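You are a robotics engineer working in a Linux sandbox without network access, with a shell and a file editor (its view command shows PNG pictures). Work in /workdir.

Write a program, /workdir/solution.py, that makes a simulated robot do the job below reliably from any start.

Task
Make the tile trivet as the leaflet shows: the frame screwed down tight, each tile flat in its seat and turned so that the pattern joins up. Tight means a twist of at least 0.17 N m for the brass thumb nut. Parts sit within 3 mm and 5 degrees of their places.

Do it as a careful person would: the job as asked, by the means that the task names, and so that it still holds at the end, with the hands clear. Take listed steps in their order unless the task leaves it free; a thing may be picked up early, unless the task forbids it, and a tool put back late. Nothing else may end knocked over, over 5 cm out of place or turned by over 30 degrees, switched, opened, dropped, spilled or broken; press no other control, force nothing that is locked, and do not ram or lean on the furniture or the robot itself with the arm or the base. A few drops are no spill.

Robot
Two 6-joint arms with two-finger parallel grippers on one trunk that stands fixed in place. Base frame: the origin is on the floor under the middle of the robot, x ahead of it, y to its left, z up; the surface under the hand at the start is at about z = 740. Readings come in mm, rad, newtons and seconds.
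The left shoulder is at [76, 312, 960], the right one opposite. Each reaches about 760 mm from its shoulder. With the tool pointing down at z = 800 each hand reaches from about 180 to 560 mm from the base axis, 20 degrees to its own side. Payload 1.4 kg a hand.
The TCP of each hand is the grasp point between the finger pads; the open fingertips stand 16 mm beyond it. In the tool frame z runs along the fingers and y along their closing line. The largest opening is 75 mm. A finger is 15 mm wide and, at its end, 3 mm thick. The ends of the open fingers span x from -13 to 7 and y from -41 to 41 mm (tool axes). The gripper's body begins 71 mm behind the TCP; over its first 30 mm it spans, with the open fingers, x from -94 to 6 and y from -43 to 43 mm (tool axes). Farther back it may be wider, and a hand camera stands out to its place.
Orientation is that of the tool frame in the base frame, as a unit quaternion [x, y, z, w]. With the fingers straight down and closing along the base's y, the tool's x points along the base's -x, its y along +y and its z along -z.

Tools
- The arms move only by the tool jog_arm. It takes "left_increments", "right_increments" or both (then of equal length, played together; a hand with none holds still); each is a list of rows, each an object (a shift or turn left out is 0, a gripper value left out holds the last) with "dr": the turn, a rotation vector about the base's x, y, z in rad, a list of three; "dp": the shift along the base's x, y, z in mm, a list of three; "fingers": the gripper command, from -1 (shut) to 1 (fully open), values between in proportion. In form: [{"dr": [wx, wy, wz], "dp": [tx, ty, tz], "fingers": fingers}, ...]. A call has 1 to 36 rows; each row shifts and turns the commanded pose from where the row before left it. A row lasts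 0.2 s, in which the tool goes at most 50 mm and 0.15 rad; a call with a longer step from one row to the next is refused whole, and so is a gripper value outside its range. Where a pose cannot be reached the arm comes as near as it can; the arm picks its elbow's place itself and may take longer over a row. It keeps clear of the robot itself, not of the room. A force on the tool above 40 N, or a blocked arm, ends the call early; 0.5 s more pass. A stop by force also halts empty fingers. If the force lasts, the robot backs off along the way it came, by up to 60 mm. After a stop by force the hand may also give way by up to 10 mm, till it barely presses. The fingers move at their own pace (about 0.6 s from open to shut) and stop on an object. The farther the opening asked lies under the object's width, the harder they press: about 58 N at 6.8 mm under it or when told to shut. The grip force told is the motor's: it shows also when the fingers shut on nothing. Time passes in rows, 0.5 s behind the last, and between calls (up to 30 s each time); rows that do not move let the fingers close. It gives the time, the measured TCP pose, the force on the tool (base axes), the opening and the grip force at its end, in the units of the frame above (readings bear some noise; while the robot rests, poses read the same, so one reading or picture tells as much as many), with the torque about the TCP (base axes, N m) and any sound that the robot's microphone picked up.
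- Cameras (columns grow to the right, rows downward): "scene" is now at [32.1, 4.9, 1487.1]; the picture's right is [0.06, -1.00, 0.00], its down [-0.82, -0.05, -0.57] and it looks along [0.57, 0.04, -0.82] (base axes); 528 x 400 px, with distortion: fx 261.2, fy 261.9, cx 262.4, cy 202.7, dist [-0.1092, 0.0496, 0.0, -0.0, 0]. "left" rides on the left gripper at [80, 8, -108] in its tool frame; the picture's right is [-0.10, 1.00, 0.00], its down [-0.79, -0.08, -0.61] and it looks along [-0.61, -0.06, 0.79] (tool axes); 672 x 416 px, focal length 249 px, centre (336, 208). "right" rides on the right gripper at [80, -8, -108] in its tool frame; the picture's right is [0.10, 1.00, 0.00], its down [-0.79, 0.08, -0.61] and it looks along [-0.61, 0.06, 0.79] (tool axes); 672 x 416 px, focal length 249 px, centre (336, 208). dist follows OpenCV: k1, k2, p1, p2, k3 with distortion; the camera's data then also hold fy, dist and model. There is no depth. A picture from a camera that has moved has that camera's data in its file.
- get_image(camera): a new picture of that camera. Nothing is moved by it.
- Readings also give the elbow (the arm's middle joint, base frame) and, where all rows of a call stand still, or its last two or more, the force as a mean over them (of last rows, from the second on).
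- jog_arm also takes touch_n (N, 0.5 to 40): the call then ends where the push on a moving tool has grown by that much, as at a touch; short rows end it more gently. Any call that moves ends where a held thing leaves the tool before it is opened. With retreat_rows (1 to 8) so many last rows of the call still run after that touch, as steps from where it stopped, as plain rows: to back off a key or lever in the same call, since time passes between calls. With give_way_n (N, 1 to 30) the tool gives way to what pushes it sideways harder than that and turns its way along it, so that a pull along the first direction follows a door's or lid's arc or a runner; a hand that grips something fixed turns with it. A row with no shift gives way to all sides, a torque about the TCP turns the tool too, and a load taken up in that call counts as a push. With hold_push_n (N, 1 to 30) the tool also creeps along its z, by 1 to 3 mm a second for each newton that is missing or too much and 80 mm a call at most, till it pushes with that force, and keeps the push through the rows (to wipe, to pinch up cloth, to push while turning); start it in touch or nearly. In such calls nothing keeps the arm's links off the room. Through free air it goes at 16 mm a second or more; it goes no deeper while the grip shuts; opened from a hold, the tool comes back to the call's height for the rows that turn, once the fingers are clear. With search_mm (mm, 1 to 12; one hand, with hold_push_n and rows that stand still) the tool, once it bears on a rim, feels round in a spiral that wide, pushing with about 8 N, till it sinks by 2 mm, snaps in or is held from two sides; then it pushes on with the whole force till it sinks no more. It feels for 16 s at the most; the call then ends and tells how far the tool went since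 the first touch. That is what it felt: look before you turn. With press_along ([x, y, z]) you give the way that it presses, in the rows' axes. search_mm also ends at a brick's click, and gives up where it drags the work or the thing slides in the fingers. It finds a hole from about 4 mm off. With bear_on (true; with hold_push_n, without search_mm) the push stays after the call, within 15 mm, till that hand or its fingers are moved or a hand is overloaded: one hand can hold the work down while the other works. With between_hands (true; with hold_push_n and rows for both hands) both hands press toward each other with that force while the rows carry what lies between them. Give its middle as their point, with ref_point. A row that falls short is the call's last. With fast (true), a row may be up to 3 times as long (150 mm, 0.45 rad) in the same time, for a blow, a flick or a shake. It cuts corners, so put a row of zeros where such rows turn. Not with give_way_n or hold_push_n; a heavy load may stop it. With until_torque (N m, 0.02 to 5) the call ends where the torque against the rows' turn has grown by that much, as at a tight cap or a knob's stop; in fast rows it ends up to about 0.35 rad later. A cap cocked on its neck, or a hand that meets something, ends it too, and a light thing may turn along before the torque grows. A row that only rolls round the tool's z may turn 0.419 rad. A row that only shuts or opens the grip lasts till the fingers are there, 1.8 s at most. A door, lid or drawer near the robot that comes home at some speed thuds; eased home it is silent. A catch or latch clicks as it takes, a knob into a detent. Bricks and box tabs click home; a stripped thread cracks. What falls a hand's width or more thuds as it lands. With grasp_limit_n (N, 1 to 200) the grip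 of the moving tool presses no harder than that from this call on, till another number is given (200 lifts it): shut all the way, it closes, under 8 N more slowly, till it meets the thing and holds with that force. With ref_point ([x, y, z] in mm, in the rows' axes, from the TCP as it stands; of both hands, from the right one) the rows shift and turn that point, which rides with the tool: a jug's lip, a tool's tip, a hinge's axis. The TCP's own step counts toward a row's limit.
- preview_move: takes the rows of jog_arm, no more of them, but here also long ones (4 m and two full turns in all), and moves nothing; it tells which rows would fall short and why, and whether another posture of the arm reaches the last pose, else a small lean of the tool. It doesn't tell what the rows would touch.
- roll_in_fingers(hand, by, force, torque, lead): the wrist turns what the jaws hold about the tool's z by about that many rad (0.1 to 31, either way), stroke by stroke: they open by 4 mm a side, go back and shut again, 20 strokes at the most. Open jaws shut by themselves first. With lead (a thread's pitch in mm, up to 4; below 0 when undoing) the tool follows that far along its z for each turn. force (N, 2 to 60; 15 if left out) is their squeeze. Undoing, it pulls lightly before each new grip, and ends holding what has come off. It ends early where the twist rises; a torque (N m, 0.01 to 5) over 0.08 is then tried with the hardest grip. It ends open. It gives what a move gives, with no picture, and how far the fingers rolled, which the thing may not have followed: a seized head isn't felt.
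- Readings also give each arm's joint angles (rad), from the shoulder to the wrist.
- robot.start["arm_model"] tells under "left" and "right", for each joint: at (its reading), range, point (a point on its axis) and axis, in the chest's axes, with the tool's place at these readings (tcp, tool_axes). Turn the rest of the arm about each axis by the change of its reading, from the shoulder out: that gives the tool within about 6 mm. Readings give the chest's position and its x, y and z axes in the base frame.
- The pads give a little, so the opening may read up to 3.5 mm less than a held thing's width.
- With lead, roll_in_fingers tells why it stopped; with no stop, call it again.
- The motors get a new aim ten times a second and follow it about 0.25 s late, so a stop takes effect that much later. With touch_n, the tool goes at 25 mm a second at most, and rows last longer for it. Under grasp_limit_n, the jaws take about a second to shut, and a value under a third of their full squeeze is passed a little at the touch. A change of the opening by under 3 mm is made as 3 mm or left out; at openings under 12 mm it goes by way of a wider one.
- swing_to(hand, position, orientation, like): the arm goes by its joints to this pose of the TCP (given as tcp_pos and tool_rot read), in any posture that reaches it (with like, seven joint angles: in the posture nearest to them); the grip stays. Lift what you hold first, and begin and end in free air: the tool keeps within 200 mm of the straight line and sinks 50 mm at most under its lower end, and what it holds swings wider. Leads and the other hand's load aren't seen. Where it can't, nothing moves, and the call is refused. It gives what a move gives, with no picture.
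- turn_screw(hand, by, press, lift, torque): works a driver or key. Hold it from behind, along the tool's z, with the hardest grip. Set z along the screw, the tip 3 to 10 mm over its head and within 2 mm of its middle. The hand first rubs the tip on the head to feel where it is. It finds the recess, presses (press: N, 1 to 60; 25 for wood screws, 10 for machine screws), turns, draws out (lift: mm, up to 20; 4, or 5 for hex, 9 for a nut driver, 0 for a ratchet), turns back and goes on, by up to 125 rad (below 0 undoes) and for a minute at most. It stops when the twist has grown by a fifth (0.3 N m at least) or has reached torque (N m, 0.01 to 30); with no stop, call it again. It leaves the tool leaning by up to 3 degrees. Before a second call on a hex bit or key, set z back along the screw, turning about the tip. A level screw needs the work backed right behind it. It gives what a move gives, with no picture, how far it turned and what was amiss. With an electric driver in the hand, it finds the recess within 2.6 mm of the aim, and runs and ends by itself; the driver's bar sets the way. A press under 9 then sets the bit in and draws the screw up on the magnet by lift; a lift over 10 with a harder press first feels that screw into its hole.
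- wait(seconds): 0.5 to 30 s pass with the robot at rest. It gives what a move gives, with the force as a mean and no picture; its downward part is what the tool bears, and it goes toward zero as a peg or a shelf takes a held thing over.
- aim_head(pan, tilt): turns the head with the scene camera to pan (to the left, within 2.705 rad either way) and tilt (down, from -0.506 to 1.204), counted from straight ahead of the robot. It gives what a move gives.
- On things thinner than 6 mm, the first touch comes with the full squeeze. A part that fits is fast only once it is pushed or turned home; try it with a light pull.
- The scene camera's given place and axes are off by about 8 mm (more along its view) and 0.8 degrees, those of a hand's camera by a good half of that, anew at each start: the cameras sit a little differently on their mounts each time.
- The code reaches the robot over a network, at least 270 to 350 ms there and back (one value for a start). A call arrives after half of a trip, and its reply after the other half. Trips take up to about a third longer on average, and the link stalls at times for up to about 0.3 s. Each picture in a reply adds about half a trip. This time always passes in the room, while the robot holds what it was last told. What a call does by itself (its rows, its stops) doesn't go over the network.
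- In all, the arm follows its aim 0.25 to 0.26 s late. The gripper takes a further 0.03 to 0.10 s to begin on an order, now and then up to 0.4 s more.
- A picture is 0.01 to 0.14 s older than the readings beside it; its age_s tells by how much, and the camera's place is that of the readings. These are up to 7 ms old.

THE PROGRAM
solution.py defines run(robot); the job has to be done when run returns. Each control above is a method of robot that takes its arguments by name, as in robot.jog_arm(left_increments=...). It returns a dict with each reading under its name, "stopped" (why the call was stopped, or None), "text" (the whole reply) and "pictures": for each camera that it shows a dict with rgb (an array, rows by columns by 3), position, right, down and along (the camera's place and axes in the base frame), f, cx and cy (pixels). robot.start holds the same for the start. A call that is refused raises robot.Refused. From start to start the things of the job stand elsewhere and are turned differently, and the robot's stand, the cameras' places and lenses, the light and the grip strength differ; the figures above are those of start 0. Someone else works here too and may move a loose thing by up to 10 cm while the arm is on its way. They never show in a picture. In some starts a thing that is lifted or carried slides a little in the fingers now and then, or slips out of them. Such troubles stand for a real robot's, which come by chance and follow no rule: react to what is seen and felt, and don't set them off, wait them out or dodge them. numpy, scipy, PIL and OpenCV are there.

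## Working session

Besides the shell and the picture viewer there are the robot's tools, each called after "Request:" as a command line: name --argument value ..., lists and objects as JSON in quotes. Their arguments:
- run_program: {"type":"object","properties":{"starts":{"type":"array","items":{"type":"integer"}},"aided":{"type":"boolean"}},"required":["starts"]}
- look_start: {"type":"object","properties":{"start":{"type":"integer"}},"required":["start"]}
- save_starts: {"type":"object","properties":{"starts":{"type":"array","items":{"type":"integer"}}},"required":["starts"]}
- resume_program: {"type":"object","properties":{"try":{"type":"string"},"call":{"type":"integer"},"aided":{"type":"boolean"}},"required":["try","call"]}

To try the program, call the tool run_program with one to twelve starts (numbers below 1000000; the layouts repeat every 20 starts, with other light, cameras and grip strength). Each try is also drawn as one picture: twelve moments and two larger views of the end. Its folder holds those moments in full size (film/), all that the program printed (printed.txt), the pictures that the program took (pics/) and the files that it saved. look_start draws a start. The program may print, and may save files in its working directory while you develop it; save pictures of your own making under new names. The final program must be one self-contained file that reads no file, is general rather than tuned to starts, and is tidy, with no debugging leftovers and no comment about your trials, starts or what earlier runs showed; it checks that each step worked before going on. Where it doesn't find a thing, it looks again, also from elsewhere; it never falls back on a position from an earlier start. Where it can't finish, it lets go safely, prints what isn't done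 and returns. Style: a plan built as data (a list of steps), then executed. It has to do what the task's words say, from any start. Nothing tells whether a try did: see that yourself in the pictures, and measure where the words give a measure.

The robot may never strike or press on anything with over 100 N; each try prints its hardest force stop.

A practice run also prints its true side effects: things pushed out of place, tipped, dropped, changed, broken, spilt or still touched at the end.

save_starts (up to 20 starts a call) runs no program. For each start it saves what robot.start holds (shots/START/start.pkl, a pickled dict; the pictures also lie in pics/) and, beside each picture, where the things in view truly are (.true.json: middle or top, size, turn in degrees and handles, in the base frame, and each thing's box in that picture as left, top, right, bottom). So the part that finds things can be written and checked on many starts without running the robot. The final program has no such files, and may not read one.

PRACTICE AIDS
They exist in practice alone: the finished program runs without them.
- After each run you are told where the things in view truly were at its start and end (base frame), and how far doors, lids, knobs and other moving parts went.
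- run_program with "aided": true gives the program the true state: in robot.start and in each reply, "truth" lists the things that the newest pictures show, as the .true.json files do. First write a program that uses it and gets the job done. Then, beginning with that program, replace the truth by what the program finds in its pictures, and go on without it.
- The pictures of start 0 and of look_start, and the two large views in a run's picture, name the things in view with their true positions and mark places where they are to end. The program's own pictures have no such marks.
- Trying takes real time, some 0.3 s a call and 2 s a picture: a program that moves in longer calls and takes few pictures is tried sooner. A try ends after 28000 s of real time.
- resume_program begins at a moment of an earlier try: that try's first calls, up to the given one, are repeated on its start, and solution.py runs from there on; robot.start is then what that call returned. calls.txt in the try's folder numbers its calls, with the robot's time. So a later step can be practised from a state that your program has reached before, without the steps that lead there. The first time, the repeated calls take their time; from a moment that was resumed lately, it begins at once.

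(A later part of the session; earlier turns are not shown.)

```bash
cd /workdir && cat src/i_eyes.py
```

```text
# ---------------------------------------------------------------- keeping track of the bench

PARTS_LOW, PARTS_HIGH = np.array([190.0, -700.0]), np.array([790.0, 680.0])  # where loose parts are looked for
MAT_FACES = box(MAT_X, MAT_Y, (TABLE_Z - BOARD_Z, MAT_Z - BOARD_Z), MAT)
LEAST_SCORE = {MIDDLE_TILE: 0.2, EDGE_TILE: 0.2, CORNER_TILE: 0.3, LIGHT_RAIL: 0.3, DARK_RAIL: 0.3, NUT: 0.2}
SURE_SCORE = 0.5
LOOKOUTS = [(x, y, BOARD_Z) for y in (-450, -200, 50, 300) for x in (380, 600)]
VIEWPOINTS = ((0, 20, 80, 125), (0, 12, 0, 85), (50, 22, 4, 85), (45, 42, -6, 80), (0, 42, -30, 70), (-45, 42, -6, 80), (-50, 22, 4, 85))
SIDE_REST = 82 * DEG  # the tilt of a nut that has fallen over
SWAYS = {NUT: np.array([0.1, 0.1, 0.01]), LIGHT_RAIL: np.array([1, 0.4, 1]), DARK_RAIL: np.array([1, 0.4, 1])}  # against a tile's


def apart(a, b):
    return norm(a[:2, 3] - b[:2, 3])


def toppled(T, azimuth, tilt):
    """A pose at the place of T whose foot has tipped up toward the azimuth."""
    return pose(T[:3, 3]) @ turn(z=azimuth) @ turn(y=-tilt)


def overlap(a, b):
    """Whether two parts are too close to lie side by side, seen from above."""
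    def spine(part):
        reach = (part.kind.size[0] - part.kind.size[1]) / 2
        return apply(part.T, np.outer(np.linspace(-reach, reach, 19), [1, 0, 0]))[:, :2]

    nearest = np.linalg.norm(spine(a)[:, None] - spine(b), axis=2).min()
    return nearest < 0.42 * (a.kind.size[1] + b.kind.size[1])


def clash(new, known):
    """Whether something that looks like a part is rather a known part, seen again or mistaken."""
    if new.kind is NUT and known.kind in TILES:
        return np.abs(apply(inv(known.T), new.T[:3, 3])[:2]).max() < known.kind.size[0] / 2 + 4
    if not overlap(new, known):
        return False
    if not (new.astray or known.astray):
        return True
    if new.kind in RAILS and known.kind in RAILS:
        return abs(wrap(yaw_of(new.T) - yaw_of(known.T), np.pi)) < 8 * DEG
    if new.kind is NUT:
        return known.kind not in RAILS
    return known.kind in TILES and apart(new.T, known.T) < 12


def best_fit(fits, enough=0.75):
    """The first of the fits that is good enough; a later one has to be clearly better to count."""
    best = None
    for found in fits:
        if best is None or found.agree > best.agree + 0.04:
            best = found
        if best.agree >= enough:
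            break
    return best


class Bench:
    """What is known of the base and the parts, and the looking that keeps it up to date."""

    def __init__(self, robot):
        self.robot = robot
        self.hands = [Hand(robot, name) for name in SIDE]
        self.board, self.scene_camera = None, None
        self.parts, self.surveyed = [], False
        self.mistaken = []  # parts that a close look did not confirm

    def loose(self, kind=None):
        return [part for part in self.parts if not part.seat and kind in (None, part.kind)]

    def fitted(self, without=None):
        return [part for part in self.parts if part.seat and part is not without]

    def obstacles(self, *without):
        return Obstacles(fixture_boxes(self.board) + [part_box(part) for part in self.parts if part not in without])

    def give_room(self, hand):
        for other in self.hands:
            if other is not hand:
                other.park()

    # ------------------------------------------------------------ from above

    def scene_view(self):
        self.give_room(None)
        return make_view(self.robot.get_image(camera="scene")["pictures"]["scene"])

    def find_board(self):
        """Finds the base from above; its known height then corrects the place of the scene camera."""
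        for pan, tilt in (None, None), (0, 0.95), (0.3, 1.05), (-0.3, 1.05):
            if pan is not None:
                self.robot.aim_head(pan=pan, tilt=tilt)
            view = self.scene_view()
            score, T = spot(view, view.camera, BOARD, BOARD_Z, PARTS_LOW, PARTS_HIGH, 1)[0]
            if score > 0.4:
                break
        else:
            raise Trouble("the base is not to be seen")
        expected = inv(view.camera) @ T
        found = fit(view, expected, BOARD.faces + MAT_FACES, prior_in(expected, (9, 9, 9), (0.8, 0.8, 3)), COARSE, background=WOOD)
        log("board", score, T[:3, 3], found.agree, (view.camera @ found.T)[:3, 3])  # DEV
        seen = view.camera @ found.T
        self.board = pose((*seen[:2, 3], BOARD_Z)) @ turn(z=yaw_of(seen))
        self.scene_camera = self.board @ inv(found.T)
        self.hands[0].parking = self.board[1, 3] + WALL_Y - 110

    def follow_board(self, view):
        """Takes note if the base has slid over the table with its mat."""
        expected = inv(view.camera) @ self.board
        faces = self.assembly() + MAT_FACES
        found = fit(view, expected, faces, prior_in(expected, (15, 15, 0.1), (0.02, 0.02, 3)), COARSE, background=WOOD)
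        change = view.camera @ found.T @ inv(self.board)
        log("  board moved", show(gap(view.camera @ found.T, self.board)), round(found.agree, 2))  # DEV
        if found.agree > 0.5 and apart(change @ self.board, self.board) > 5:
            self.board = change @ self.board
            for part in self.fitted():
                part.T = change @ part.T

    def before_leaflet(self, T):
        """Whether a place is short of the leaflet, whose drawings may pass for parts."""
        return (inv(self.board) @ T)[0, 3] < MAT_X[1] + 5

    def add_parts(self, view, before, trusted):
        """Adds the likeliest of the missing parts in a picture; before is what was believed of them."""
        eye = view.camera[:3, 3]
        for kind, least in LEAST_SCORE.items():
            missing = kind.count - sum(part.kind is kind for part in self.parts)
            if not missing:
                continue
            top, ranked = MAT_Z + kind.size[2] + 7 * (kind in RAILS) - 2, []
            for score, T in spot(view, view.camera, kind, top, PARTS_LOW, PARTS_HIGH, 30):
                flat = self.lying_flat(kind, T)
                flat[:2, 3] += (T[:2, 3] - eye[:2]) * (T[2, 3] - flat[2, 3]) / (eye[2] - top)
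                part = Part(kind, flat)
                former = min((old for old in before if old.kind is kind), key=lambda old: apart(old.T, flat), default=None)
                if former and apart(former.T, flat) < (150 if former.astray else 25):
                    part.failures, part.astray = former.failures, former.astray
                score *= 0.5 ** sum(old.kind is kind and apart(old.T, flat) < 15 for old in self.mistaken)
                if score > least and self.before_leaflet(flat):
                    ranked.append((score * (0.8 if any(overlap(part, other) for other in self.parts) else 1), part))
            for score, part in sorted(ranked, key=lambda pair: -pair[0])[:kind.count + 8]:
                if missing and not any(clash(part, other) for other in self.parts) and trusted(score, part):
                    self.parts.append(part)
                    missing -= 1
                    log("  found", kind.name, round(score, 2), part.T[:3, 3], round(yaw_of(part.T) / DEG), "astray" * part.astray)  # DEV

    def search_at(self, point, before):
        """Looks round a point with the nearer hand's camera, and adds the missing parts that it shows clearly."""
        hand = self.nearer_hand(point)
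        view = self.overlook(hand, point, 0, 10, 70, 90)
        log("SEARCH", point)  # DEV

        def confirmed(score, part):
            found = self.see_any_way(hand, view, part, part.T)
            part.T = view.camera @ found.T
            return self.credit(hand, view, part, found) > 0.64

        self.add_parts(view, before, confirmed)

    def survey(self):
        """Looks over the table for the parts that are not fitted yet.

        Once a part has been lost, a faint likeness in a new place only counts if the hands find nothing better.
        """
        if self.surveyed:
            return
        view, before = self.scene_view(), self.loose()
        view.camera = self.scene_camera
        self.follow_board(view)
        self.parts = self.fitted()
        lost = [part for part in before if part.astray or any(old.T is part.T for old in self.mistaken)]
        known = [part for part in before if part not in lost]
        self.add_parts(view, before, lambda score, part: not lost or score > SURE_SCORE
                       or any(old.kind is part.kind and apart(old.T, part.T) < 25 for old in known))
        for point in [(*part.T[:2, 3], BOARD_Z) for part in lost] + [self.board[:3, 3]] + LOOKOUTS:
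            if len(self.parts) < len(SEATS):
                self.search_at(point, before)
        self.add_parts(view, before, lambda score, part: True)
        self.surveyed = True

    # ------------------------------------------------------------ from close by

    def nearer_hand(self, point):
        return min(self.hands, key=lambda hand: span(hand.name, point))

    def overlook(self, hand, point, swing, lean, away, height):
        """A wide view of a point from before it, swung round and leaning by so many degrees."""
        toward = bearing(hand.name, point)
        for back in range(away, 400, 20):
            tip = apply(pose(point) @ turn(z=toward), (-back, 0, height))
            goal = hand_pose(tip, toward + swing * DEG, lean * DEG)
            if hand.margin(goal) > 0.12:
                break
        self.give_room(hand)
        hand.travel(goal, FULL_OPENING)
        return hand.look()

    def calibrate(self, hand):
        """Shows a hand's camera the base from several sides and learns the arm's errors from that."""
        hand.find_mount()
        mount = hand.mount
        for swing, lean, away, height in VIEWPOINTS:
            view = self.overlook(hand, self.board[:3, 3], swing, lean, away, height)
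            guess = search(view, inv(hand.tool @ mount) @ self.board, BOARD.faces, 64, 4, np.array([-4, 0, 4]) * DEG)
            found = fit(view, guess, BOARD.faces, loose_prior(20, 4), ((4, 5), (2, 6), (2, 4)) + FINE)
            log("cal", hand.name, swing, lean, round(found.agree, 2), found.count, show(gap(hand.tool @ mount @ found.T, self.board)))  # DEV
            if found.agree > 0.7:
                hand.sightings.append((hand.q, found))
                mount = hand.calibrate(self.board)
        log("calibration", hand.calibration * np.r_[np.full(8, 1000), 1, 1, 1], show(gap(mount, hand.mount)))  # DEV
        if len(hand.sightings) < 4:
            raise Trouble(f"the {hand.name} camera does not show the base clearly")
        hand.mount = mount

    def assembly(self, without=None):
        """The faces of the base with the rails and tiles on it."""
        parts = [part for part in self.fitted(without) if part.kind is not NUT]
        return BOARD.faces + [face for part in parts for face in placed(inv(self.board) @ part.T, part.kind.faces)]

    def board_for(self, hand):
        return self.board if hand.board is None else hand.board

    def see_board(self, hand, view, loose=(), without=None):
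        """The base's pose as this hand sees it now; loose are (pose, faces) pairs that lie in front of it."""
        expected, guess = inv(view.camera) @ self.board, inv(view.camera) @ self.board_for(hand)
        faces = self.assembly(without)
        nuts = [(inv(self.board) @ part.T, NUT.faces) for part in self.fitted(without) if part.kind is NUT]

        def fitted_from(start, prior, passes):
            return fit(view, start, faces, prior, passes, loose, [(start @ T, shape) for T, shape in nuts], expected=expected, lowest=-2.5)

        found = fitted_from(guess, loose_prior(3, 0.5), COARSE)
        if found.agree < 0.55:
            log("  board again", round(found.agree, 2))  # DEV
            again = fitted_from(search(view, expected, faces, 24, 2), loose_prior(5, 1), ((4, 4),) + COARSE)
            found = max(found, again, key=lambda f: f.agree)
        trace(hand, view, "board", found)  # DEV
        if found.agree < 0.45:
            raise Trouble("the base is not where it was")
        hand.board = view.camera @ found.T
        return hand.board

    def surroundings(self, hand, view, part):
        """What may hide a part in a view: the base, the mat and the other fitted parts."""
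        board = inv(view.camera) @ self.board_for(hand)
        return [(board, BOARD.faces + MAT_FACES)] + [(board @ inv(self.board) @ other.T, other.kind.faces) for other in self.fitted(part)]

    def see_part(self, hand, view, part, T, mm, degrees, passes=COARSE, shifted=False, depth=np.inf, shadowed=False):
        """Fits a part that is expected at T, so exactly along and about its axes, and in its distance.

        Shifted, it may be some way off; shadowed, a tile's lower edges are left out.
        """
        kind, guess = part.kind, inv(view.camera) @ T
        start = guess
        if shifted:
            spins = (0,) if kind is NUT else np.array([-1, 0, 1]) * (2 if kind in RAILS else 9) * DEG
            start = search(view, guess, kind.faces, 30, 2, spins)
        ray = np.r_[guess[:3, 3], 0, 0, 0] / norm(guess[:3, 3])
        prior = prior_in(guess, mm, degrees) + np.outer(ray, ray) / depth ** 2
        return fit(view, start, kind.faces, prior, passes, self.surroundings(hand, view, part), background=WOOD, expected=guess,
                   lowest=-3.5 if shadowed and kind in TILES else -np.inf)

    def see_held(self, hand, view, anew=False):
        """Measures how the held part lies in the fingers; a small part's distance is only doubted once it has shifted."""
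        part, T = hand.held, hand.tool @ hand.hold
        sway = SWAYS[NUT] if part.kind is NUT else np.ones(3)
        found, steady = None, False
        if not anew and part.kind not in RAILS:
            found = self.see_part(hand, view, part, T, (1, 1, 1), 0.7 * sway, FINE, depth=0.02, shadowed=True)
            change = gap(view.camera @ found.T, T)
            steady = found.agree > 0.3 and norm(change[:3]) < 0.8 and norm(change[3:]) < 1.5 * DEG
        if not steady or found.agree < 0.5:
            trials = (1.5, 2, FINE, False), (4, 6, COARSE, False), (6, 10, COARSE, True)
            depth = np.inf if part.kind is not NUT else 0.5 if anew else 1.5
            free = best_fit(self.see_part(hand, view, part, T, [mm] * 3, degrees * sway, passes, shifted, depth, not anew)
                            for mm, degrees, passes, shifted in trials)
            log("  held anew" if anew else "  held free", round(free.agree, 2), found and round(found.agree, 2), show(gap(hand.mount @ free.T, hand.hold))) if found or anew else 0  # DEV
            if not steady or free.agree > found.agree + 0.1:
                found, steady = free, False
        trace(hand, view, "held", found)  # DEV
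        if not steady and (found.agree < 0.45 or abs((hand.mount @ found.T)[1, 3] - hand.hold[1, 3]) > 5):
            raise Trouble(f"the {part.kind.name} is not to be seen in the fingers")
        hand.hold = hand.mount @ found.T

    def level_under(self, points):
        """The height of the table, the mat, the rack or the trivet at these points."""
        x, y, _ = apply(inv(self.board), points).T
        level = np.where((MAT_X[0] < x) & (x < MAT_X[1]) & (MAT_Y[0] < y) & (y < MAT_Y[1]), MAT_Z, TABLE_Z)
        for low, high in BATTENS_X:
            level[(low < x) & (x < high) & (BATTENS_Y[0] < y) & (y < BATTENS_Y[1])] = BATTEN_TOP
        level[np.maximum(abs(x), abs(y)) < BOARD_HALF] = BOARD_Z
        for part in self.fitted():
            half = np.array(part.kind.size) / 2
            inside = (np.abs(apply(inv(part.T), points)[:, :2]) < half[:2]).all(1)
            level[inside] = np.maximum(level[inside], part.T[2, 3] + half[2])
        return level

    def resting(self, kind, T):
        """A loose part's pose, raised or lowered to where it touches what is under it."""
        points = apply(T, surface_of(kind))
        return shift(z=(self.level_under(points) - points[:, 2]).max()) @ T

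    def lying_flat(self, kind, T):
        """The pose of a part at about T if it lies flat; a nut may do so on its side or its head."""
        if kind is NUT and T[2, 2] < 0.6:
            return self.resting(kind, toppled(T, np.arctan2(-T[1, 2], -T[0, 2]), SIDE_REST if on_side(T) else np.pi))
        flat = pose(T[:3, 3]) @ turn(z=yaw_of(T))
        if kind in RAILS:
            return self.resting(kind, flat)
        return shift(z=self.level_under(T[None, :3, 3])[0] + kind.size[2] / 2 - T[2, 3]) @ flat

    def fits_from(self, hand, view, part, start, level=False, shifts=(False, True)):
        """Fits of a loose part that begin at a pose; level, it is taken to keep that pose's tilt and height."""
        sway = SWAYS.get(part.kind, np.ones(3))
        mm, degrees = ((8, 8, 2.5), sway * (0.7, 0.7, 8)) if level else ((8, 8, 4), sway * 8)
        if on_side(start):
            mm, degrees = (3, 8, 8), (8, 1, 0.1)
        return (self.see_part(hand, view, part, start, mm, degrees, shifted=shifted) for shifted in shifts)

    def see_lying(self, hand, view, part, T):
        """Fits a loose part near T, as it was believed to lie or flat."""
        flat = self.lying_flat(part.kind, T)
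        starts = [(T, False)] if T[2, 2] > 0.6 and (tilt_of(T) > 3 * DEG or part.astray) else []
        starts += [(flat, True), (flat, False)]
        return best_fit((found for start, level in starts for found in self.fits_from(hand, view, part, start, level)), 0.88)

    def see_any_way(self, hand, view, part, T):
        """Like see_lying, but a part that has gone astray may lie aslant, and a nut may have fallen over."""
        kind, found = part.kind, self.see_lying(hand, view, part, T)
        if kind is NUT:
            rating, enough = functools.partial(nut_likeness, view, others=self.surroundings(hand, view, part)), 1.2
            ways = [(0, 0), (0, np.pi)] + [(azimuth, SIDE_REST) for azimuth in np.arange(16) * np.pi / 8]
            starts = [self.lying_flat(kind, toppled(T, *way)) for way in ways]
        else:
            rating, enough = (lambda found: found.agree), 0.85 * part.astray
            slants = np.array([(0, 0, 0), (1, 0, 0), (-1, 0, 0), (0, 1, 0), (0, -1, 0)]) * SWAYS.get(kind, 1) * 16 * DEG
            starts = [self.resting(kind, self.lying_flat(kind, T) @ turn(*slant)) for slant in slants]
        if rating(found) >= enough:
            return found
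        other = max((other for start in starts for other in self.fits_from(hand, view, part, start, shifts=(True,))), key=rating)
        log("  odd", round(rating(found), 2), round(rating(other), 2), round(tilt_of(view.camera @ other.T) / DEG))  # DEV
        return other if rating(other) > rating(found) + 0.08 else found

    def credit(self, hand, view, part, found):
        """How surely a fit shows a loose part: a nut's outline fits many things, and it may be another's."""
        seen = Part(part.kind, view.camera @ found.T, astray=part.astray)
        if any(clash(seen, other) for other in self.parts if other is not part and (other.seat or other.kind is part.kind)):
            return 0.0
        if part.kind is NUT:
            likeness = nut_likeness(view, found, self.surroundings(hand, view, part))
            return float(np.clip((found.agree + likeness) / 2 - 0.25, found.agree - 0.22, found.agree))
        return found.agree

    def inspect(self, hand, part):
        """Looks at a loose part from close by, and round about if it is not there."""
        view, kind, middle = hand.look(), part.kind, part.T[:3, 3]
        credit = functools.partial(self.credit, hand, view, part)
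        found = self.see_any_way(hand, view, part, part.T)
        if credit(found) < 0.62:
            log("  part again", round(found.agree, 2), round(credit(found), 2))  # DEV
            spots = spot(view, view.camera, kind, middle[2] + kind.size[2] / 2, middle[:2] - 170, middle[:2] + 170, 5)
            others = [self.see_any_way(hand, view, part, T) for score, T in spots if score > 0.15 and self.before_leaflet(T)]
            found = max([found] + [other for other in others if credit(other) > max(0.62, credit(found) + 0.04)], key=credit)
        trace(hand, view, "part", found)  # DEV
        if credit(found) < 0.53:
            self.mistaken.append(Part(kind, part.T))
            raise Lost(f"the {kind.name} is not where it was")
        part.T = nearest_twin(kind, view.camera @ found.T, part.T)

    def follow_part(self, hand, part):
        """Looks at a part that the fingers are closing in on; a poor view of it changes nothing."""
        view = hand.look()
        found = self.see_lying(hand, view, part, part.T)
        trace(hand, view, "part", found)  # DEV
        T = nearest_twin(part.kind, view.camera @ found.T, part.T)
        change = gap(T, part.T)
        if found.agree < 0.3 or found.agree > 0.55 and (norm(change[:3]) > 12 or norm(change[3:]) > 30 * DEG):
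            raise Trouble(f"the {part.kind.name} has been moved")
        if found.agree > 0.55:
            part.T = T
```

```bash
cd /workdir && sed -n 1,300p src/j_work.py
```

```text
# ---------------------------------------------------------------- picking up and putting down

HOVER = 45.0
STRETCH = 7.0  # the cost from which on a grip is too far out to be sure
NEAR, FAR = 450.0, 635.0  # from an arm's base
DRAGGING_PRESS = 7.0
LEAST_HOLD = 8.0  # an opening under this means empty fingers
FREE_TABLE = [(x, y) for x in (330, 290) for y in range(-420, 421, 60)]  # where parts may be set down


def tip_tolerance(mm, up):
    return tolerance(np.eye(4), (mm, mm, up), (2.5, 2.5, 2))


class Handler(Bench):
    """Carries parts about."""

    def __init__(self, robot):
        super().__init__(robot)
        self.shunned = collections.Counter()  # added cost of (hand, grip) pairs that have failed

    def in_the_way(self, part):
        """Everything but the table and this part."""
        return Obstacles([part_box(other) for other in self.parts if other is not part] + fixture_boxes(self.board)[1:])

    def stops(self, part, around=(330, 0)):
        """The options for setting a part down on the free table, near a point and turned every way."""
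        kind, others, obstacles = part.kind, self.in_the_way(part), self.obstacles(part)
        turns = [turn(z=angle) for angle in np.arange(0, kind.period - 1e-6, np.pi / 4)]
        if tilt_of(part.T) > 45 * DEG:
            turns += [toppled(np.eye(4), angle, tilt) for angle in np.arange(8) * np.pi / 4 for tilt in (SIDE_REST, 100 * DEG)]
        found, spots = [], 0
        for point in sorted(FREE_TABLE, key=lambda point: norm(np.subtract(point, around))):
            places = [self.resting(kind, shift(*point) @ T) for T in turns]
            points = [apply(T, surface_of(kind)) for T in places]
            places = [T for T, p in zip(places, points) if others.distances(p).min() > 28 and p[:, 0].min() > 230]
            found += [options(self.hands, kind, T, obstacles) for T in places]
            spots += bool(places)
            if spots == 4:
                break
        return found

    def ways_to_take(self, part, obstacles=None):
        T = part.T if part.astray else self.resting(part.kind, part.T)
        ways = options(self.hands, part.kind, T, obstacles or self.obstacles(part))
        ways.cost += [[self.shunned[hand, grip] for grip in grips_for(part.kind)] for hand in self.hands]
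        return ways

    def approach(self, part, choose):
        """Brings a hand over a part for the move that choose finds for it, choosing anew after a close look."""
        move = choose(part)
        for _ in range(4):
            if move.hand is None:
                return move
            hand, planned = move.hand, move.start @ move.grip.tool
            log("TAKE", part.kind.name, describe(move))  # DEV
            self.give_room(hand)
            hand.travel(shift(z=HOVER) @ planned, move.grip.opening)
            self.inspect(hand, part)
            move = choose(part)
            if move.hand is hand:
                change = gap(move.start @ move.grip.tool, planned)
                if norm(change[:3]) < 30 and norm(change[3:]) < 50 * DEG:
                    return move
        raise Trouble(f"the {part.kind.name} keeps being somewhere else")

    def take(self, part, move):
        """Lowers the open fingers round a part, looking as they go, grips it and sees how it is held."""
        hand, grip, above = move.hand, move.grip, part.kind.size[2] + 2
        log("  with", describe(move), show(gap(part.T, np.eye(4))), truth_near(part.T))  # DEV
        part.T = pose(part.T[:3, 3], move.start[:3, :3])
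        hand.reach(shift(z=above + 1) @ part.T @ grip.tool, grip.opening)
        for height, mm, up in ((above - 1, 2.5, 3), (0, 2, 0.7), (0, 2, 0.7), (0, 2, 0.8), (0, 2.5, 1)):
            self.follow_part(hand, part)
            goal, weight = shift(z=height) @ part.T @ grip.tool, tip_tolerance(mm, up)
            log("  tip off", show(gap(hand.tool @ pose(TIP), goal @ pose(TIP))))  # DEV
            if hand.miss(goal, pose(TIP), weight) < 1:
                if not height:
                    break
                goal = part.T @ grip.tool
            if norm(gap(goal, hand.tool)[:3]) > 7:
                hand.reach(goal, step=6)
            else:
                hand.settle(goal, weight, tries=2)
        hand.set_fingers(0, rows=4)
        log("  closed", hand.opening, hand.reply[hand.name + "_finger_force"])  # DEV
        if hand.opening < LEAST_HOLD:
            raise Trouble(f"the fingers missed the {part.kind.name}")
        hand.held, hand.hold = part, inv(hand.tool) @ part.T
        hand.hold[1, 3] = inv(grip.tool)[1, 3]
        hand.reach(shift(z=16) @ hand.tool, step=6)
        self.see_held(hand, hand.look(), anew=True)
        log("  hold off", show(gap(hand.hold, inv(grip.tool))), hand.opening)  # DEV

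    def let_go(self, hand, room):
        """Opens by so much beyond the part and lifts the fingers off it."""
        part = hand.held
        hand.send([hand.q])
        part.T, part.astray, hand.held = hand.tool @ hand.hold, False, None
        hand.set_fingers(min(hand.opening + 2 + room, FULL_OPENING), rows=4)
        hand.reach(shift(z=25) @ hand.tool, step=7)

    def set_down(self, hand, place):
        hand.travel(shift(z=8) @ place @ inv(hand.hold))
        self.see_held(hand, hand.look())
        hand.reach(shift(z=-1) @ place @ inv(hand.hold), step=4)
        self.let_go(hand, 10)

    def put_aside(self, hand):
        """Lays what a hand holds on the free table, as level as the hand can."""
        others, up = self.in_the_way(hand.held), hand.hold[:3, 2]
        lean = np.clip(np.arctan2(-up[0], -up[2]), -20 * DEG, 44 * DEG)

        def worth(tool):
            points = apply(tool @ hand.hold, surface_of(hand.held.kind))
            room = min(others.distances(points).min(), 3 * others.clearance(tool, hand.opening + 12), points[:, 0].min() - 200, 35)
            return room - 3 * reach_cost(hand, tool) - apart(tool, hand.tool) / 50

        tools = [hand_pose((*point, SAFE_Z), bearing(hand.name, point) + swing * DEG, lean)
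                 for point in FREE_TABLE for swing in (0, -45, 45, -90, 90)]
        tool = max((shift(z=TABLE_Z - 1 - hand.lowest(T)) @ T for T in tools), key=worth)
        log("ASIDE", hand.held.kind.name, tool[:3, 3])  # DEV
        hand.travel(shift(z=12) @ tool)
        hand.reach(tool, step=4)
        self.let_go(hand, 10)

    def pressing_pose(self, part, points, hands, rolls=(0, -90, 90)):
        """The hand and pose that put the shut fingertips on a part, best on the first point; leaning far, they slip."""
        obstacles, ways = self.obstacles(part), []
        for hand, point, swing, lean, roll in itertools.product(hands, points, (0, -25, 25), (24, 33, 40, 46), rolls):
            tool = fingertip_pose(point, bearing(hand.name, point) + swing * DEG, lean * DEG, roll * DEG)
            cost = reach_cost(hand, tool) + 2 * max(0.0, 1.25 - hand.joints_for(tool)[2]) + lean / 30 + 3 * (lean > 40)
            cost += (abs(roll) + abs(swing)) / 200 + norm(point - points[0]) / 10
            if np.isfinite(cost):
                crowding = max(0.0, 3 - obstacles.clearance(shift(z=2) @ tool, 8))
                ways.append((cost + crowding + apart(tool, hand.tool) / 400 + norm(gap(tool, hand.tool)[3:]) / 8, hand, tool))
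        if not ways:
            raise Trouble(f"no hand gets at the {part.kind.name}")
        log("  pressing", round(min(w[0] for w in ways), 1), [(w[1].name, round(tilt_of(w[2] @ FINGERS_DOWN) / DEG), w[1].joints_for(w[2]).round(2).tolist()) for w in [min(ways, key=lambda way: way[0])]])  # DEV
        return min(ways, key=lambda way: way[0])[1:]

    def slide(self, hand, tool, path, press, sway=0):
        """Sets the shut fingertips down at a pose, scrapes along a path that counts from there, and lifts them."""
        hand.reach(shift(z=8) @ tool, step=7)
        hand.settle(shift(z=8) @ tool, tip_tolerance(3, 2), tries=3)
        hand.reach(shift(z=-1) @ tool, step=5)
        log("  tip off", show(gap(hand.tool @ pose(TIP), tool @ pose(TIP))))  # DEV
        with contextlib.suppress(Stopped):
            hand.scrape([shift(*point) @ tool for point in path], press)
            if sway:
                hand.wiggle(press / 2, sway, 1)
        log("  slid", show(gap(hand.tool @ pose(TIP), tool @ pose(TIP))), path[-1], hand.reply[hand.name + "_contact_force"])  # DEV
        hand.reach(shift(*path[-1], 20) @ tool, step=7)
        hand.take_command()

    def plan_drag(self, part):
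        """The hand, its pose on a part's top, and the free way along which it brings the part nearest."""
        others, middle = self.in_the_way(part), part.T[:3, 3]
        outline = apply(part.T, surface_of(part.kind))
        outline[:, 2] = MAT_Z + 5

        def left_to_go(choice):
            hand, way = choice
            blocked = np.mean([others.distances(outline + share * way).min() < 3 for share in np.linspace(0.15, 1, 7)])
            too_near = max(0.0, FREE_TABLE[0][0] - middle[0] - way[0])
            return max(span(hand.name, middle + way), NEAR) + span(hand.name, middle) + 80 * blocked + 2 * too_near

        ways = [length * point for point in circle(0, 0, 0, 1, 24) for length in (30, 60)]
        hand, way = min(itertools.product(self.hands, ways), key=left_to_go)
        top = pose(middle) @ turn(z=bearing(hand.name, middle))
        points = apply(top, [(-share * part.kind.size[1], 0, part.kind.size[2] / 2) for share in (0, 0.18, 0.36)])
        return *self.pressing_pose(part, points, [hand]), way

    def drag(self, part):
        hand, tool, way = self.plan_drag(part)
        for _ in range(3):
            looking, planned = hand, tool
            self.give_room(hand)
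            hand.travel(shift(z=35) @ tool, 0)
            self.inspect(hand, part)
            hand, tool, way = self.plan_drag(part)
            if hand is looking and apart(tool, planned) < 25 and norm(gap(tool, planned)[3:]) < 30 * DEG:
                log("DRAG", part.kind.name, show(gap(part.T, np.eye(4))), way, truth_near(part.T))  # DEV
                self.slide(hand, tool, np.linspace((0, 0), way[:2], int(norm(way) / 5)), DRAGGING_PRESS + part.failures)
                part.T = pose(0.9 * way) @ part.T
                self.inspect(hand, part)
                log("  dragged to", show(gap(part.T, np.eye(4))), truth_near(part.T))  # DEV
                return

    def bring_within_reach(self, part):
        """Drags a part nearer while the hands could take it only at a stretch or not at all."""
        for _ in range(5):
            far = min(span(name, part.T[:, 3]) for name in SIDE) > FAR
            if part.kind in RAILS or cheapest(part.kind, self.ways_to_take(part)) < (STRETCH + 2.5 - part.failures if far else np.inf):
                return
            self.drag(part)

    def fetch(self, part):
        """Brings a part forward to the free table."""
        def choose(part):
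            here = self.ways_to_take(part)
            return min((best_move(self.hands, part.kind, here, stop) for stop in stops), key=lambda move: move.cost, default=Move(np.inf))

        self.bring_within_reach(part)
        stops = self.stops(part, (330, 240 * np.sign(part.T[1, 3])))
        move = self.approach(part, choose)
        if move.hand is None:
            raise Trouble(f"no hand can take the {part.kind.name}")
        self.take(part, move)
        self.set_down(move.hand, move.end)

    def fetch_from_behind(self):
        """Brings forward the parts that would be hard to take once the trivet has grown in front of them."""
        self.survey()
        trivet = [part_box(Part(seat.kind, self.board @ seat.T, seat)) for seat in SEATS]
        later = Obstacles(fixture_boxes(self.board) + trivet)
        for part in self.loose():
            if part.kind not in RAILS and part.T[0, 3] > self.board[0, 3] and cheapest(part.kind, self.ways_to_take(part, later)) > STRETCH:
                self.fetch(part)

    def clear_way(self, parts):
        """Fetches another part that keeps the hands from all of these."""
        for part, other in sorted(itertools.product(parts, self.loose()), key=lambda pair: apart(pair[0].T, pair[1].T)):
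            if other is not part and apart(part.T, other.T) < 200 and np.isfinite(cheapest(other.kind, self.ways_to_take(other))):
                if np.isfinite(cheapest(part.kind, self.ways_to_take(part, self.obstacles(part, other)))):
                    return self.fetch(other)
        self.fetch(parts[0])

    def free_hands(self):
        """Whatever has happened: lays down what is held, lets go of what is gripped, and lifts the hands."""
        self.surveyed = False
        for hand in self.hands:
            hand.send([hand.q] * 3)
            if hand.held and hand.opening < LEAST_HOLD:
                log("DROPPED", hand.held.kind.name, hand.tool[:3, 3])  # DEV
                hand.held.T, hand.held.astray, hand.held = hand.tool @ hand.hold, True, None
            if hand.lowest(hand.tool) < SAFE_Z - 5:
                if not hand.held:
                    hand.set_fingers(min(hand.opening + 10, FULL_OPENING))
                hand.reach(hand.raised(hand.tool), step=7)
            hand.take_command()
            if hand.held:
                self.put_aside(hand)


# ---------------------------------------------------------------- fitting parts


def seat_tolerance(kind, place, mm, up):
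    along, across = np.broadcast_to(mm, 2)
    if kind in RAILS:
        return tolerance(place, (along, across, up), (4, 0.7, along * 0.5))
    return tolerance(place, (along, across, up), (1.8, 1.8, 30 if kind is NUT else 1.0))


def bearing_points(kind, at):
    """Where a part bears on its seat, given its pose in the seat's frame; they lie at height 0 when it sits."""
    points = [(-STUD, 0, 0), (STUD, 0, 0)] if kind in RAILS else [(0, 0, 0)] if kind is NUT else np.c_[SIGNS, np.zeros(4)] * 25
    down = np.array([0, 0, kind.size[2] / 2])
    return apply(at, points - down) + down


def height_over(kind, at):
    return bearing_points(kind, at)[:, 2].max()


def sits(seat, at):
    """Whether a part is in its seat, given its pose in the seat's frame; a tile on a rib is tilted by 4 degrees."""
    if seat.kind is NUT:
        return norm(at[:2, 3]) < 3.5 and at[2, 3] < seat.stop + 3.5
    if seat.kind in RAILS:
        flat = height_over(seat.kind, at) < 1.7 and tilt_of(at) < 1.8 * DEG
    else:
        flat = at[2, 3] < 2.1 and tilt_of(at) < 2.2 * DEG
    return flat and norm(at[:2, 3]) < 3 and abs(yaw_of(at)) < 3 * DEG


class Fitter(Handler):
    """Brings parts into their seats, watching part and base in the same picture."""

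    def sight(self, hand, place):
        """Where the place (in the base's frame) is now, and the held part's pose in the place's frame."""
        view = hand.look()
        self.see_held(hand, view)
        T = self.see_board(hand, view, [(inv(hand.mount) @ hand.hold, hand.held.kind.faces)]) @ place
        log("  at", show(gap(inv(T) @ hand.tool @ hand.hold, np.eye(4))), "hold", show(gap(hand.hold, np.eye(4))[:3]), hand.q[2].round(2))  # DEV
        return T, inv(T) @ hand.tool @ hand.hold

    def line_up(self, hand, place, aim, mm, done=lambda at: False, tries=14):
        """Nudges the held part onto the arc along which the shoulder alone lowers it to the aim."""
        for count in range(tries + 1):
            T, at = self.sight(hand, place)
            fall = hand.fall(hand.hold)
            shear = np.eye(6) - np.outer(fall - np.eye(6)[2], np.eye(6)[2])
            goal = moved(T @ inv(place) @ aim, fall * 2.7) @ inv(hand.hold)
            weight = seat_tolerance(hand.held.kind, T, mm, 1.8) @ shear
            log("     miss", (weight @ gap(goal @ hand.hold, hand.tool @ hand.hold)).round(1))  # DEV
            if done(at) or hand.miss(goal, hand.hold, weight) < 1 + 0.06 * count or count == tries:
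                return at
```

```bash
cd /workdir && sed -n 300,600p src/j_work.py; cat src/k_run.py
```

```text
                return at
            room = self.obstacles(hand.held).clearance(self.board @ inv(hand.board) @ goal, hand.opening)
            if hand.margin(goal) < -0.03 or room < -3:
                raise Trouble(f"the {hand.held.kind.name} has turned in the fingers")
            if np.abs(hand.joints_for(goal) - hand.q).max() > 0.07:
                hand.reach(goal, step=6)
            else:
                hand.nudge(hand.best_step(goal, hand.hold, weight))

    def pass_gate(self, hand, place, aim, mm):
        """Lowers the held part through a narrow place, shoving and swaying it where it bears on the rim.

        A nut's distance from the camera is the least sure, so it is also tried nearer and farther.
        """
        kind = hand.held.kind
        level = height_over(kind, inv(place) @ aim)

        def ray_to(at):
            return at[:3, 3] - apply(inv(hand.board @ place), (hand.tool @ hand.mount)[:3, 3])

        def through(at):
            ray = ray_to(at)
            too_far = (kind is NUT) * (at[:2, 3] @ ray[:2]) / (ray[:2] @ ray[:2])
            return height_over(kind, at) - too_far * ray[2] / 2 < level - 2.1 and apart(place @ at, goal) < 5

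        goal = aim
        for farther in (2.2, -2.2, 4.4, -4.4, 0) if kind is NUT else (0, 0, 0):
            at = self.line_up(hand, place, goal, mm, through)
            if through(at):
                return
            hand.sink(height_over(kind, at) - level + (6 if kind is NUT else 4.5))
            for shove, sway in (4, 0), (0, 2), (6, 0), (0, 4), (0, 0):
                _, at = self.sight(hand, place)
                if through(at):
                    return
                way = (goal - place @ at)[:2, 3]
                if norm(way) > 3.5:
                    break
                if sway:
                    log("  wiggle")  # DEV
                    hand.wiggle(1.5, sway)
                elif shove and norm(way) > 0.3:
                    log("  shove", way)  # DEV
                    hand.reach(hand.board @ shift(*(shove * way / norm(way)), -5) @ goal @ inv(hand.hold), step=2)
            log("  not in")  # DEV
            hand.sink(-7)
            ray = place[:2, :2] @ ray_to(at)[:2]
            goal = shift(*(farther * ray / norm(ray))) @ aim
        raise Trouble(f"the {kind.name} does not go in")

    def bottom_out(self, hand, place, height):
        """Brings a part that is guided already down to a height over its seat, as far as it will go."""
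        for sway in (0, 0, 2, 3):
            T, at = self.sight(hand, place)
            left = height_over(hand.held.kind, at) - height
            if left < 1.3:
                return
            if sway:
                hand.wiggle(1.5, sway)
            elif left > 4:
                hand.reach(T @ shift(z=height - 1) @ inv(hand.hold), step=4)
            else:
                hand.sink(left + 1.5)

    def lay(self, hand, place, drop):
        """Moves a tile out against the frame, which guides it, and lowers it between the ribs."""
        outward = np.sign(place[:2, 3].round())
        if outward.any():
            height = drop if outward.all() else max(drop, 5.5)
            hand.reach(hand.board @ shift(*((4.5 if outward.all() else 1.6) * outward), height) @ place @ inv(hand.hold), step=4)
        if not outward.all():
            room = np.abs(place[:2, :2].T) @ np.where(outward, 2.0, 0.5)
            at = self.line_up(hand, place, shift(*(0.3 * outward), max(drop, RIB_HEIGHT)) @ place, room, tries=6)
            hand.sink(height_over(hand.held.kind, at) - drop + 1)

    def insert(self, hand, seat, place, grip):
        part, kind = hand.held, seat.kind
        entry = seat.gates[0].over(place) if seat.gates else shift(z=RIB_HEIGHT) @ place
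        tip, _ = min(tipped(kind), key=lambda way: way[1] + reach_cost(hand, self.board @ entry @ way[0] @ inv(hand.hold)))
        drop = 0 if kind is NUT else min(7.0, drop_height(self.obstacles(part), self.board @ place @ inv(hand.hold), grip))
        log("INSERT", seat.name, "drop", drop, "slant", tilt_of(tip) / DEG)  # DEV
        hand.travel(self.board @ shift(z=9) @ entry @ tip @ inv(hand.hold))
        for gate in seat.gates:
            if gate.height > drop + 1.5:
                self.pass_gate(hand, place, gate.over(place) @ tip, gate.room)
        if kind in TILES:
            self.lay(hand, place, drop)
        elif tilt_of(tip) < 7 * DEG:
            self.bottom_out(hand, place, max(drop, seat.stop))
        self.let_go(hand, 5)
        self.confirm(hand, part, seat, place)

    def see_seated(self, hand, view, part, place, height):
        """The pose of a part in the frame of a place on the base, where it is expected at a height."""
        kind, expected = part.kind, shift(z=height) @ place
        board = self.see_board(hand, view, [(inv(view.camera) @ self.board_for(hand) @ expected, kind.faces)], part)
        if kind is NUT:
            trials = [(expected, (0.5, 0.5, 2.5), (0.3, 0.3, 0.01))]
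        else:
            slants = [shift(z=4) @ turn(x=x * DEG, y=y * DEG / (4 if kind in RAILS else 1)) for x, y in ((10, 0), (-10, 0), (0, 10), (0, -10))]
            trials = [(expected, (0.8, 0.8, 2), (3, 3, 1))] + [(expected @ slant, (3, 3, 3), (5, 5, 3)) for slant in slants]
        found = best_fit(self.see_part(hand, view, part, board @ T, mm, degrees, shadowed=True) for T, mm, degrees in trials)
        trace(hand, view, "seated", found)  # DEV
        at = inv(board @ place) @ view.camera @ found.T
        log("  seated", show(gap(at, np.eye(4))), "height", round(height_over(kind, at), 1), round(found.agree, 2), truth_near(board @ place))  # DEV
        return at, found.agree

    def rub(self, part, spot, press):
        """Bears on a spot of a part that hangs in its seat, pushes it downhill and sways it."""
        hand, tool = self.pressing_pose(part, apply(part.T, [spot]), self.hands)
        log("RUB", hand.name, press)  # DEV
        self.give_room(hand)
        hand.travel(shift(z=16) @ tool, 0)
        view = hand.look()
        tool = self.see_board(hand, view, [(inv(view.camera) @ part.T, part.kind.faces)], part) @ inv(self.board) @ tool
        downhill = part.T[:2, 2] / max(norm(part.T[:2, 2]), 0.02) * (part.kind in TILES)
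        self.slide(hand, tool, np.outer(np.linspace(0, 8, 5), downhill), press, 6)

    def go_to_see(self, part, place):
        """Brings a hand's camera before a part that is at a place on the base; gives that hand."""
        hand, tool = self.pressing_pose(part, apply(self.board @ place, [(0, 0, part.kind.size[2] / 2)]), self.hands, (0,))
        self.give_room(hand)
        hand.travel(shift(z=30) @ tool, 0)
        return hand

    def confirm(self, hand, part, seat, place):
        """Checks that a part sits in its seat, and rubs it in where it hangs."""
        part.seat, part.astray = None, True
        for rubs_left in (3, 2, 1, 0):
            at, agree = self.see_seated(hand, hand.look(), part, place, seat.stop)
            if agree < 0.4:
                raise Lost(f"the {seat.name} is not in its seat")
            if sits(seat, at):
                part.T = self.board @ place @ shift(*np.clip(at[:2, 3], -0.5, 0.5), seat.stop) @ turn(z=yaw_of(at))
                part.seat, part.astray = seat, False
                return
            part.T = self.board @ place @ at
            if part.kind is NUT or not rubs_left:
                raise Trouble(f"the {seat.name} does not sit in its seat")
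            higher_end = -62 * np.sign(at[2, 0]) * (-1) ** rubs_left if part.kind in RAILS else 0
            self.rub(part, (higher_end, 0, part.kind.size[2] / 2), 11 - 2 * rubs_left)
            hand = self.go_to_see(part, place)

    def revisit(self, part, seat):
        """Goes to look at a part that seems to be in its seat."""
        place = nearest_twin(seat.kind, seat.T, inv(self.board) @ part.T)
        self.confirm(self.go_to_see(part, place), part, seat, place)

    def part_in(self, seat):
        return next((part for part in self.parts if part.seat is seat), None)

    def carry(self, seat):
        """Takes the handiest loose part a step on toward a seat: into it, or to the table for another grip."""
        kind, goal = seat.kind, self.board @ seat.T
        if not self.loose(kind):
            raise Lost(f"no {kind.name} is to be seen")
        for part in self.loose(kind):
            turned = 0 if kind is NUT else abs(wrap(yaw_of(part.T) - yaw_of(goal), kind.period))
            if part.astray and apart(part.T, goal) < 12 and turned < 15 * DEG:
                if part.failures < 2 or part.failures % 2 or not np.isfinite(cheapest(kind, self.ways_to_take(part))):
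                    part.failures += 1
                    return self.revisit(part, seat)
        there = options(self.hands, kind, goal, self.obstacles(*(part for part in self.loose(kind) if part.astray)), seated=True)
        known_stops = functools.cache(lambda part, toppled: self.stops(part))

        def choose(part):
            return first_move(self.hands, kind, self.ways_to_take(part), there, lambda: known_stops(part, tilt_of(part.T) > 45 * DEG))

        costs = {part: choose(part).cost + 2 * part.failures - 50 * part.astray for part in self.loose(kind)}
        part = min(costs, key=costs.get)
        if not np.isfinite(costs[part]):
            return self.clear_way(self.loose(kind))
        self.bring_within_reach(part)
        part.failures += 1
        move = self.approach(part, choose)
        if move.hand is None:
            return
        self.shunned[move.hand, move.grip] += 1
        self.take(part, move)
        if move.final:
            self.insert(move.hand, seat, inv(self.board) @ move.end, move.grip)
        else:
            self.set_down(move.hand, move.end)
        self.shunned[move.hand, move.grip] -= 1
        part.failures = 0

    def install(self, seat):
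        for _ in range(6):
            if self.part_in(seat):
                return
            self.survey()
            self.carry(seat)
        if not self.part_in(seat):
            raise Trouble(f"no way was found to bring a {seat.kind.name} to its seat")

    def review(self):
        """Looks at all the tiles once more, and goes to any that does not seem to lie flat."""
        for seat in TILE_SEATS:
            self.install(seat)
        hand = self.nearer_hand(self.board[:3, 3])
        view, doubtful = self.overlook(hand, self.board[:3, 3], 0, 12, 60, 70), []
        for seat in TILE_SEATS:
            at, agree = self.see_seated(hand, view, self.part_in(seat), seat.T, 0)
            if agree < 0.5 or not sits(seat, at):
                doubtful.append(seat)
        for seat in doubtful:
            self.revisit(self.part_in(seat), seat)


# ---------------------------------------------------------------- screwing

NUT_OPENING = 42.0
THREAD_PITCH = 1.0
FEELING_TURN = 18 * DEG
TIGHT = 0.2  # N m beyond the friction of the arm and the thread


class Assembler(Fitter):
    """Also screws the nuts down."""

    def nut_height(self, hand, part):
        """How far a nut stands above the frame: reckoned from its turns, and corrected by a look."""
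        place = self.board @ part.seat.T
        height = part.T[2, 3] - place[2, 3]
        at, agree = self.see_seated(hand, hand.look(), part, part.seat.T, height)
        if agree < 0.25:
            part.seat, part.astray = None, True
            raise Lost("a thumb nut is not on its stud")
        part.T = shift(z=height + 0.6 * agree * (at[2, 3] - height)) @ place
        return part.T[2, 3] - place[2, 3]

    def stroke(self, hand, axis, angle, idle):
        """Grips a nut and turns it, first a short way to feel its twist; gives that, and the angle made."""
        hand.set_fingers(0, rows=1)
        start, friction = hand.tool, min(np.median(idle or [0.1]), 0.15)
        twist = hand.twist(axis, start, 0, -FEELING_TURN) - friction
        idle.append(twist + friction)
        log("  felt", round(twist + friction, 2), round(twist, 2), hand.reply[hand.name + "_contact_force"], hand.opening)  # DEV
        if twist < TIGHT / 2:
            with contextlib.suppress(Stopped):
                hand.twist(axis, start, -FEELING_TURN, angle, until_torque=min(TIGHT + 0.03 - twist, 0.22))
        elif twist < TIGHT + 0.04:
            twist = hand.twist(axis, start, -FEELING_TURN, -1.7 * FEELING_TURN) - friction
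            log("     then", round(twist, 2))  # DEV
        hand.send([hand.q])
        return twist, angle / 2 + wrap(yaw_of(hand.tool @ inv(start)) - angle / 2)

    def tighten(self, seat):
        """Screws a nut down stroke by stroke, till it stands on the frame and its twist is felt twice."""
        self.install(seat)
        part = self.part_in(seat)
        hand, tool = screwing_grip(self.hands, self.board @ seat.T)
        back, fore = stroke_ends(hand, self.board @ seat.T, tool)
        middle, idle, tight = inv(self.board @ seat.T) @ tool, [], 0
        log("TIGHTEN", seat.name, hand.name, round(back / DEG), round(fore / DEG), "lean", round(tilt_of(tool @ FINGERS_DOWN) / DEG))  # DEV

        def grip_at(angle):
            return self.board_for(hand) @ inv(self.board) @ pose(part.T[:3, 3], (self.board @ seat.T)[:3, :3]) @ turn(z=angle) @ middle

        def come_down():
            hand.travel(shift(z=16) @ grip_at(back), NUT_OPENING)
            self.nut_height(hand, part)
            hand.reach(grip_at(back), step=6)

        def rise():
            hand.reach(shift(z=22) @ hand.tool, step=7)
            hand.take_command()

        self.give_room(hand)
        come_down()
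        for _ in range(int(12 * 2 * np.pi / (back - fore)) + 8):
            height = self.nut_height(hand, part)
            hand.settle(grip_at(back), tip_tolerance(2.5, 1.8), tries=3)
            if hand.miss(grip_at(back), pose(TIP), tip_tolerance(3.5, 2.8)) > 1.2:
                log("  unsettled", show(gap(hand.tool @ pose(TIP), grip_at(back) @ pose(TIP))))  # DEV
                rise()
                come_down()
                continue
            twist, turned = self.stroke(hand, hand.board @ seat.T, fore - back, idle)
            log("  turned", round(turned / DEG), "height", round(height, 1))  # DEV
            tight = tight + 1 if twist >= TIGHT and height < 3 else 0
            part.T = shift(z=THREAD_PITCH * turned / (2 * np.pi)) @ part.T
            hand.set_fingers(NUT_OPENING, rows=2)
            if tight == 2:
                break
            hand.follow([hand.joints_for(grip_at(angle)) for angle in eased(back + turned, back, 0.125)])
            hand.command += 0.6 * (hand.q - hand.command)
        rise()
        if tight < 2:
            raise Trouble(f"the {seat.name} does not come tight")

# ---------------------------------------------------------------- the plan

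ATTEMPTS = 6


@dataclass
class Step:
    words: str
    action: object
    arguments: tuple = ()


def make_plan(job):
    """The leaflet's steps in their order, after getting to know the bench."""
    plan = [Step("raise the hands", job.free_hands), Step("find the base", job.find_board)]
    plan += [Step(f"calibrate the {hand.name} hand", job.calibrate, (hand,)) for hand in job.hands]
    plan += [Step("fetch what lies behind the base", job.fetch_from_behind)]
    plan += [Step(f"put on the {seat.name}", job.install, (seat,)) for seat in RAIL_SEATS]
    for seat in NUT_SEATS:
        plan += [Step(f"put on the {seat.name}", job.install, (seat,)), Step(f"tighten the {seat.name}", job.tighten, (seat,))]
    plan += [Step(f"lay the {seat.name}", job.install, (seat,)) for seat in TILE_SEATS]
    return plan + [Step("check that the tiles lie flat", job.review)]


def carry_out(job, step):
    """Does a step, starting it afresh with free hands where it goes wrong; tells whether it is done."""
    for attempt in range(ATTEMPTS):
        try:
            if attempt:
                job.free_hands()
            step.action(*step.arguments)
            checkpoint(job, step.words)  # DEV
            return True
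        except (Trouble, job.robot.Refused, np.linalg.LinAlgError, cv2.error) as trouble:
            log("TROUBLE", step.words, ":", trouble, "" if isinstance(trouble, Trouble) else traceback.format_exc())  # DEV
            print(f"Could not {step.words}: {trouble}.")
    return False


def execute(job, plan):
    done = len(list(itertools.takewhile(lambda step: carry_out(job, step), plan)))
    last_steps = [Step("let go", job.free_hands), Step("take the hands away", job.give_room, (None,))]
    left = plan[done:] + [step for step in last_steps if not carry_out(job, step)]
    print("Not done: " + "; ".join(step.words for step in left) + "." if left else "The trivet is made.")


def run(robot):
    job = Assembler(robot)
    execute(job, make_plan(job))
```

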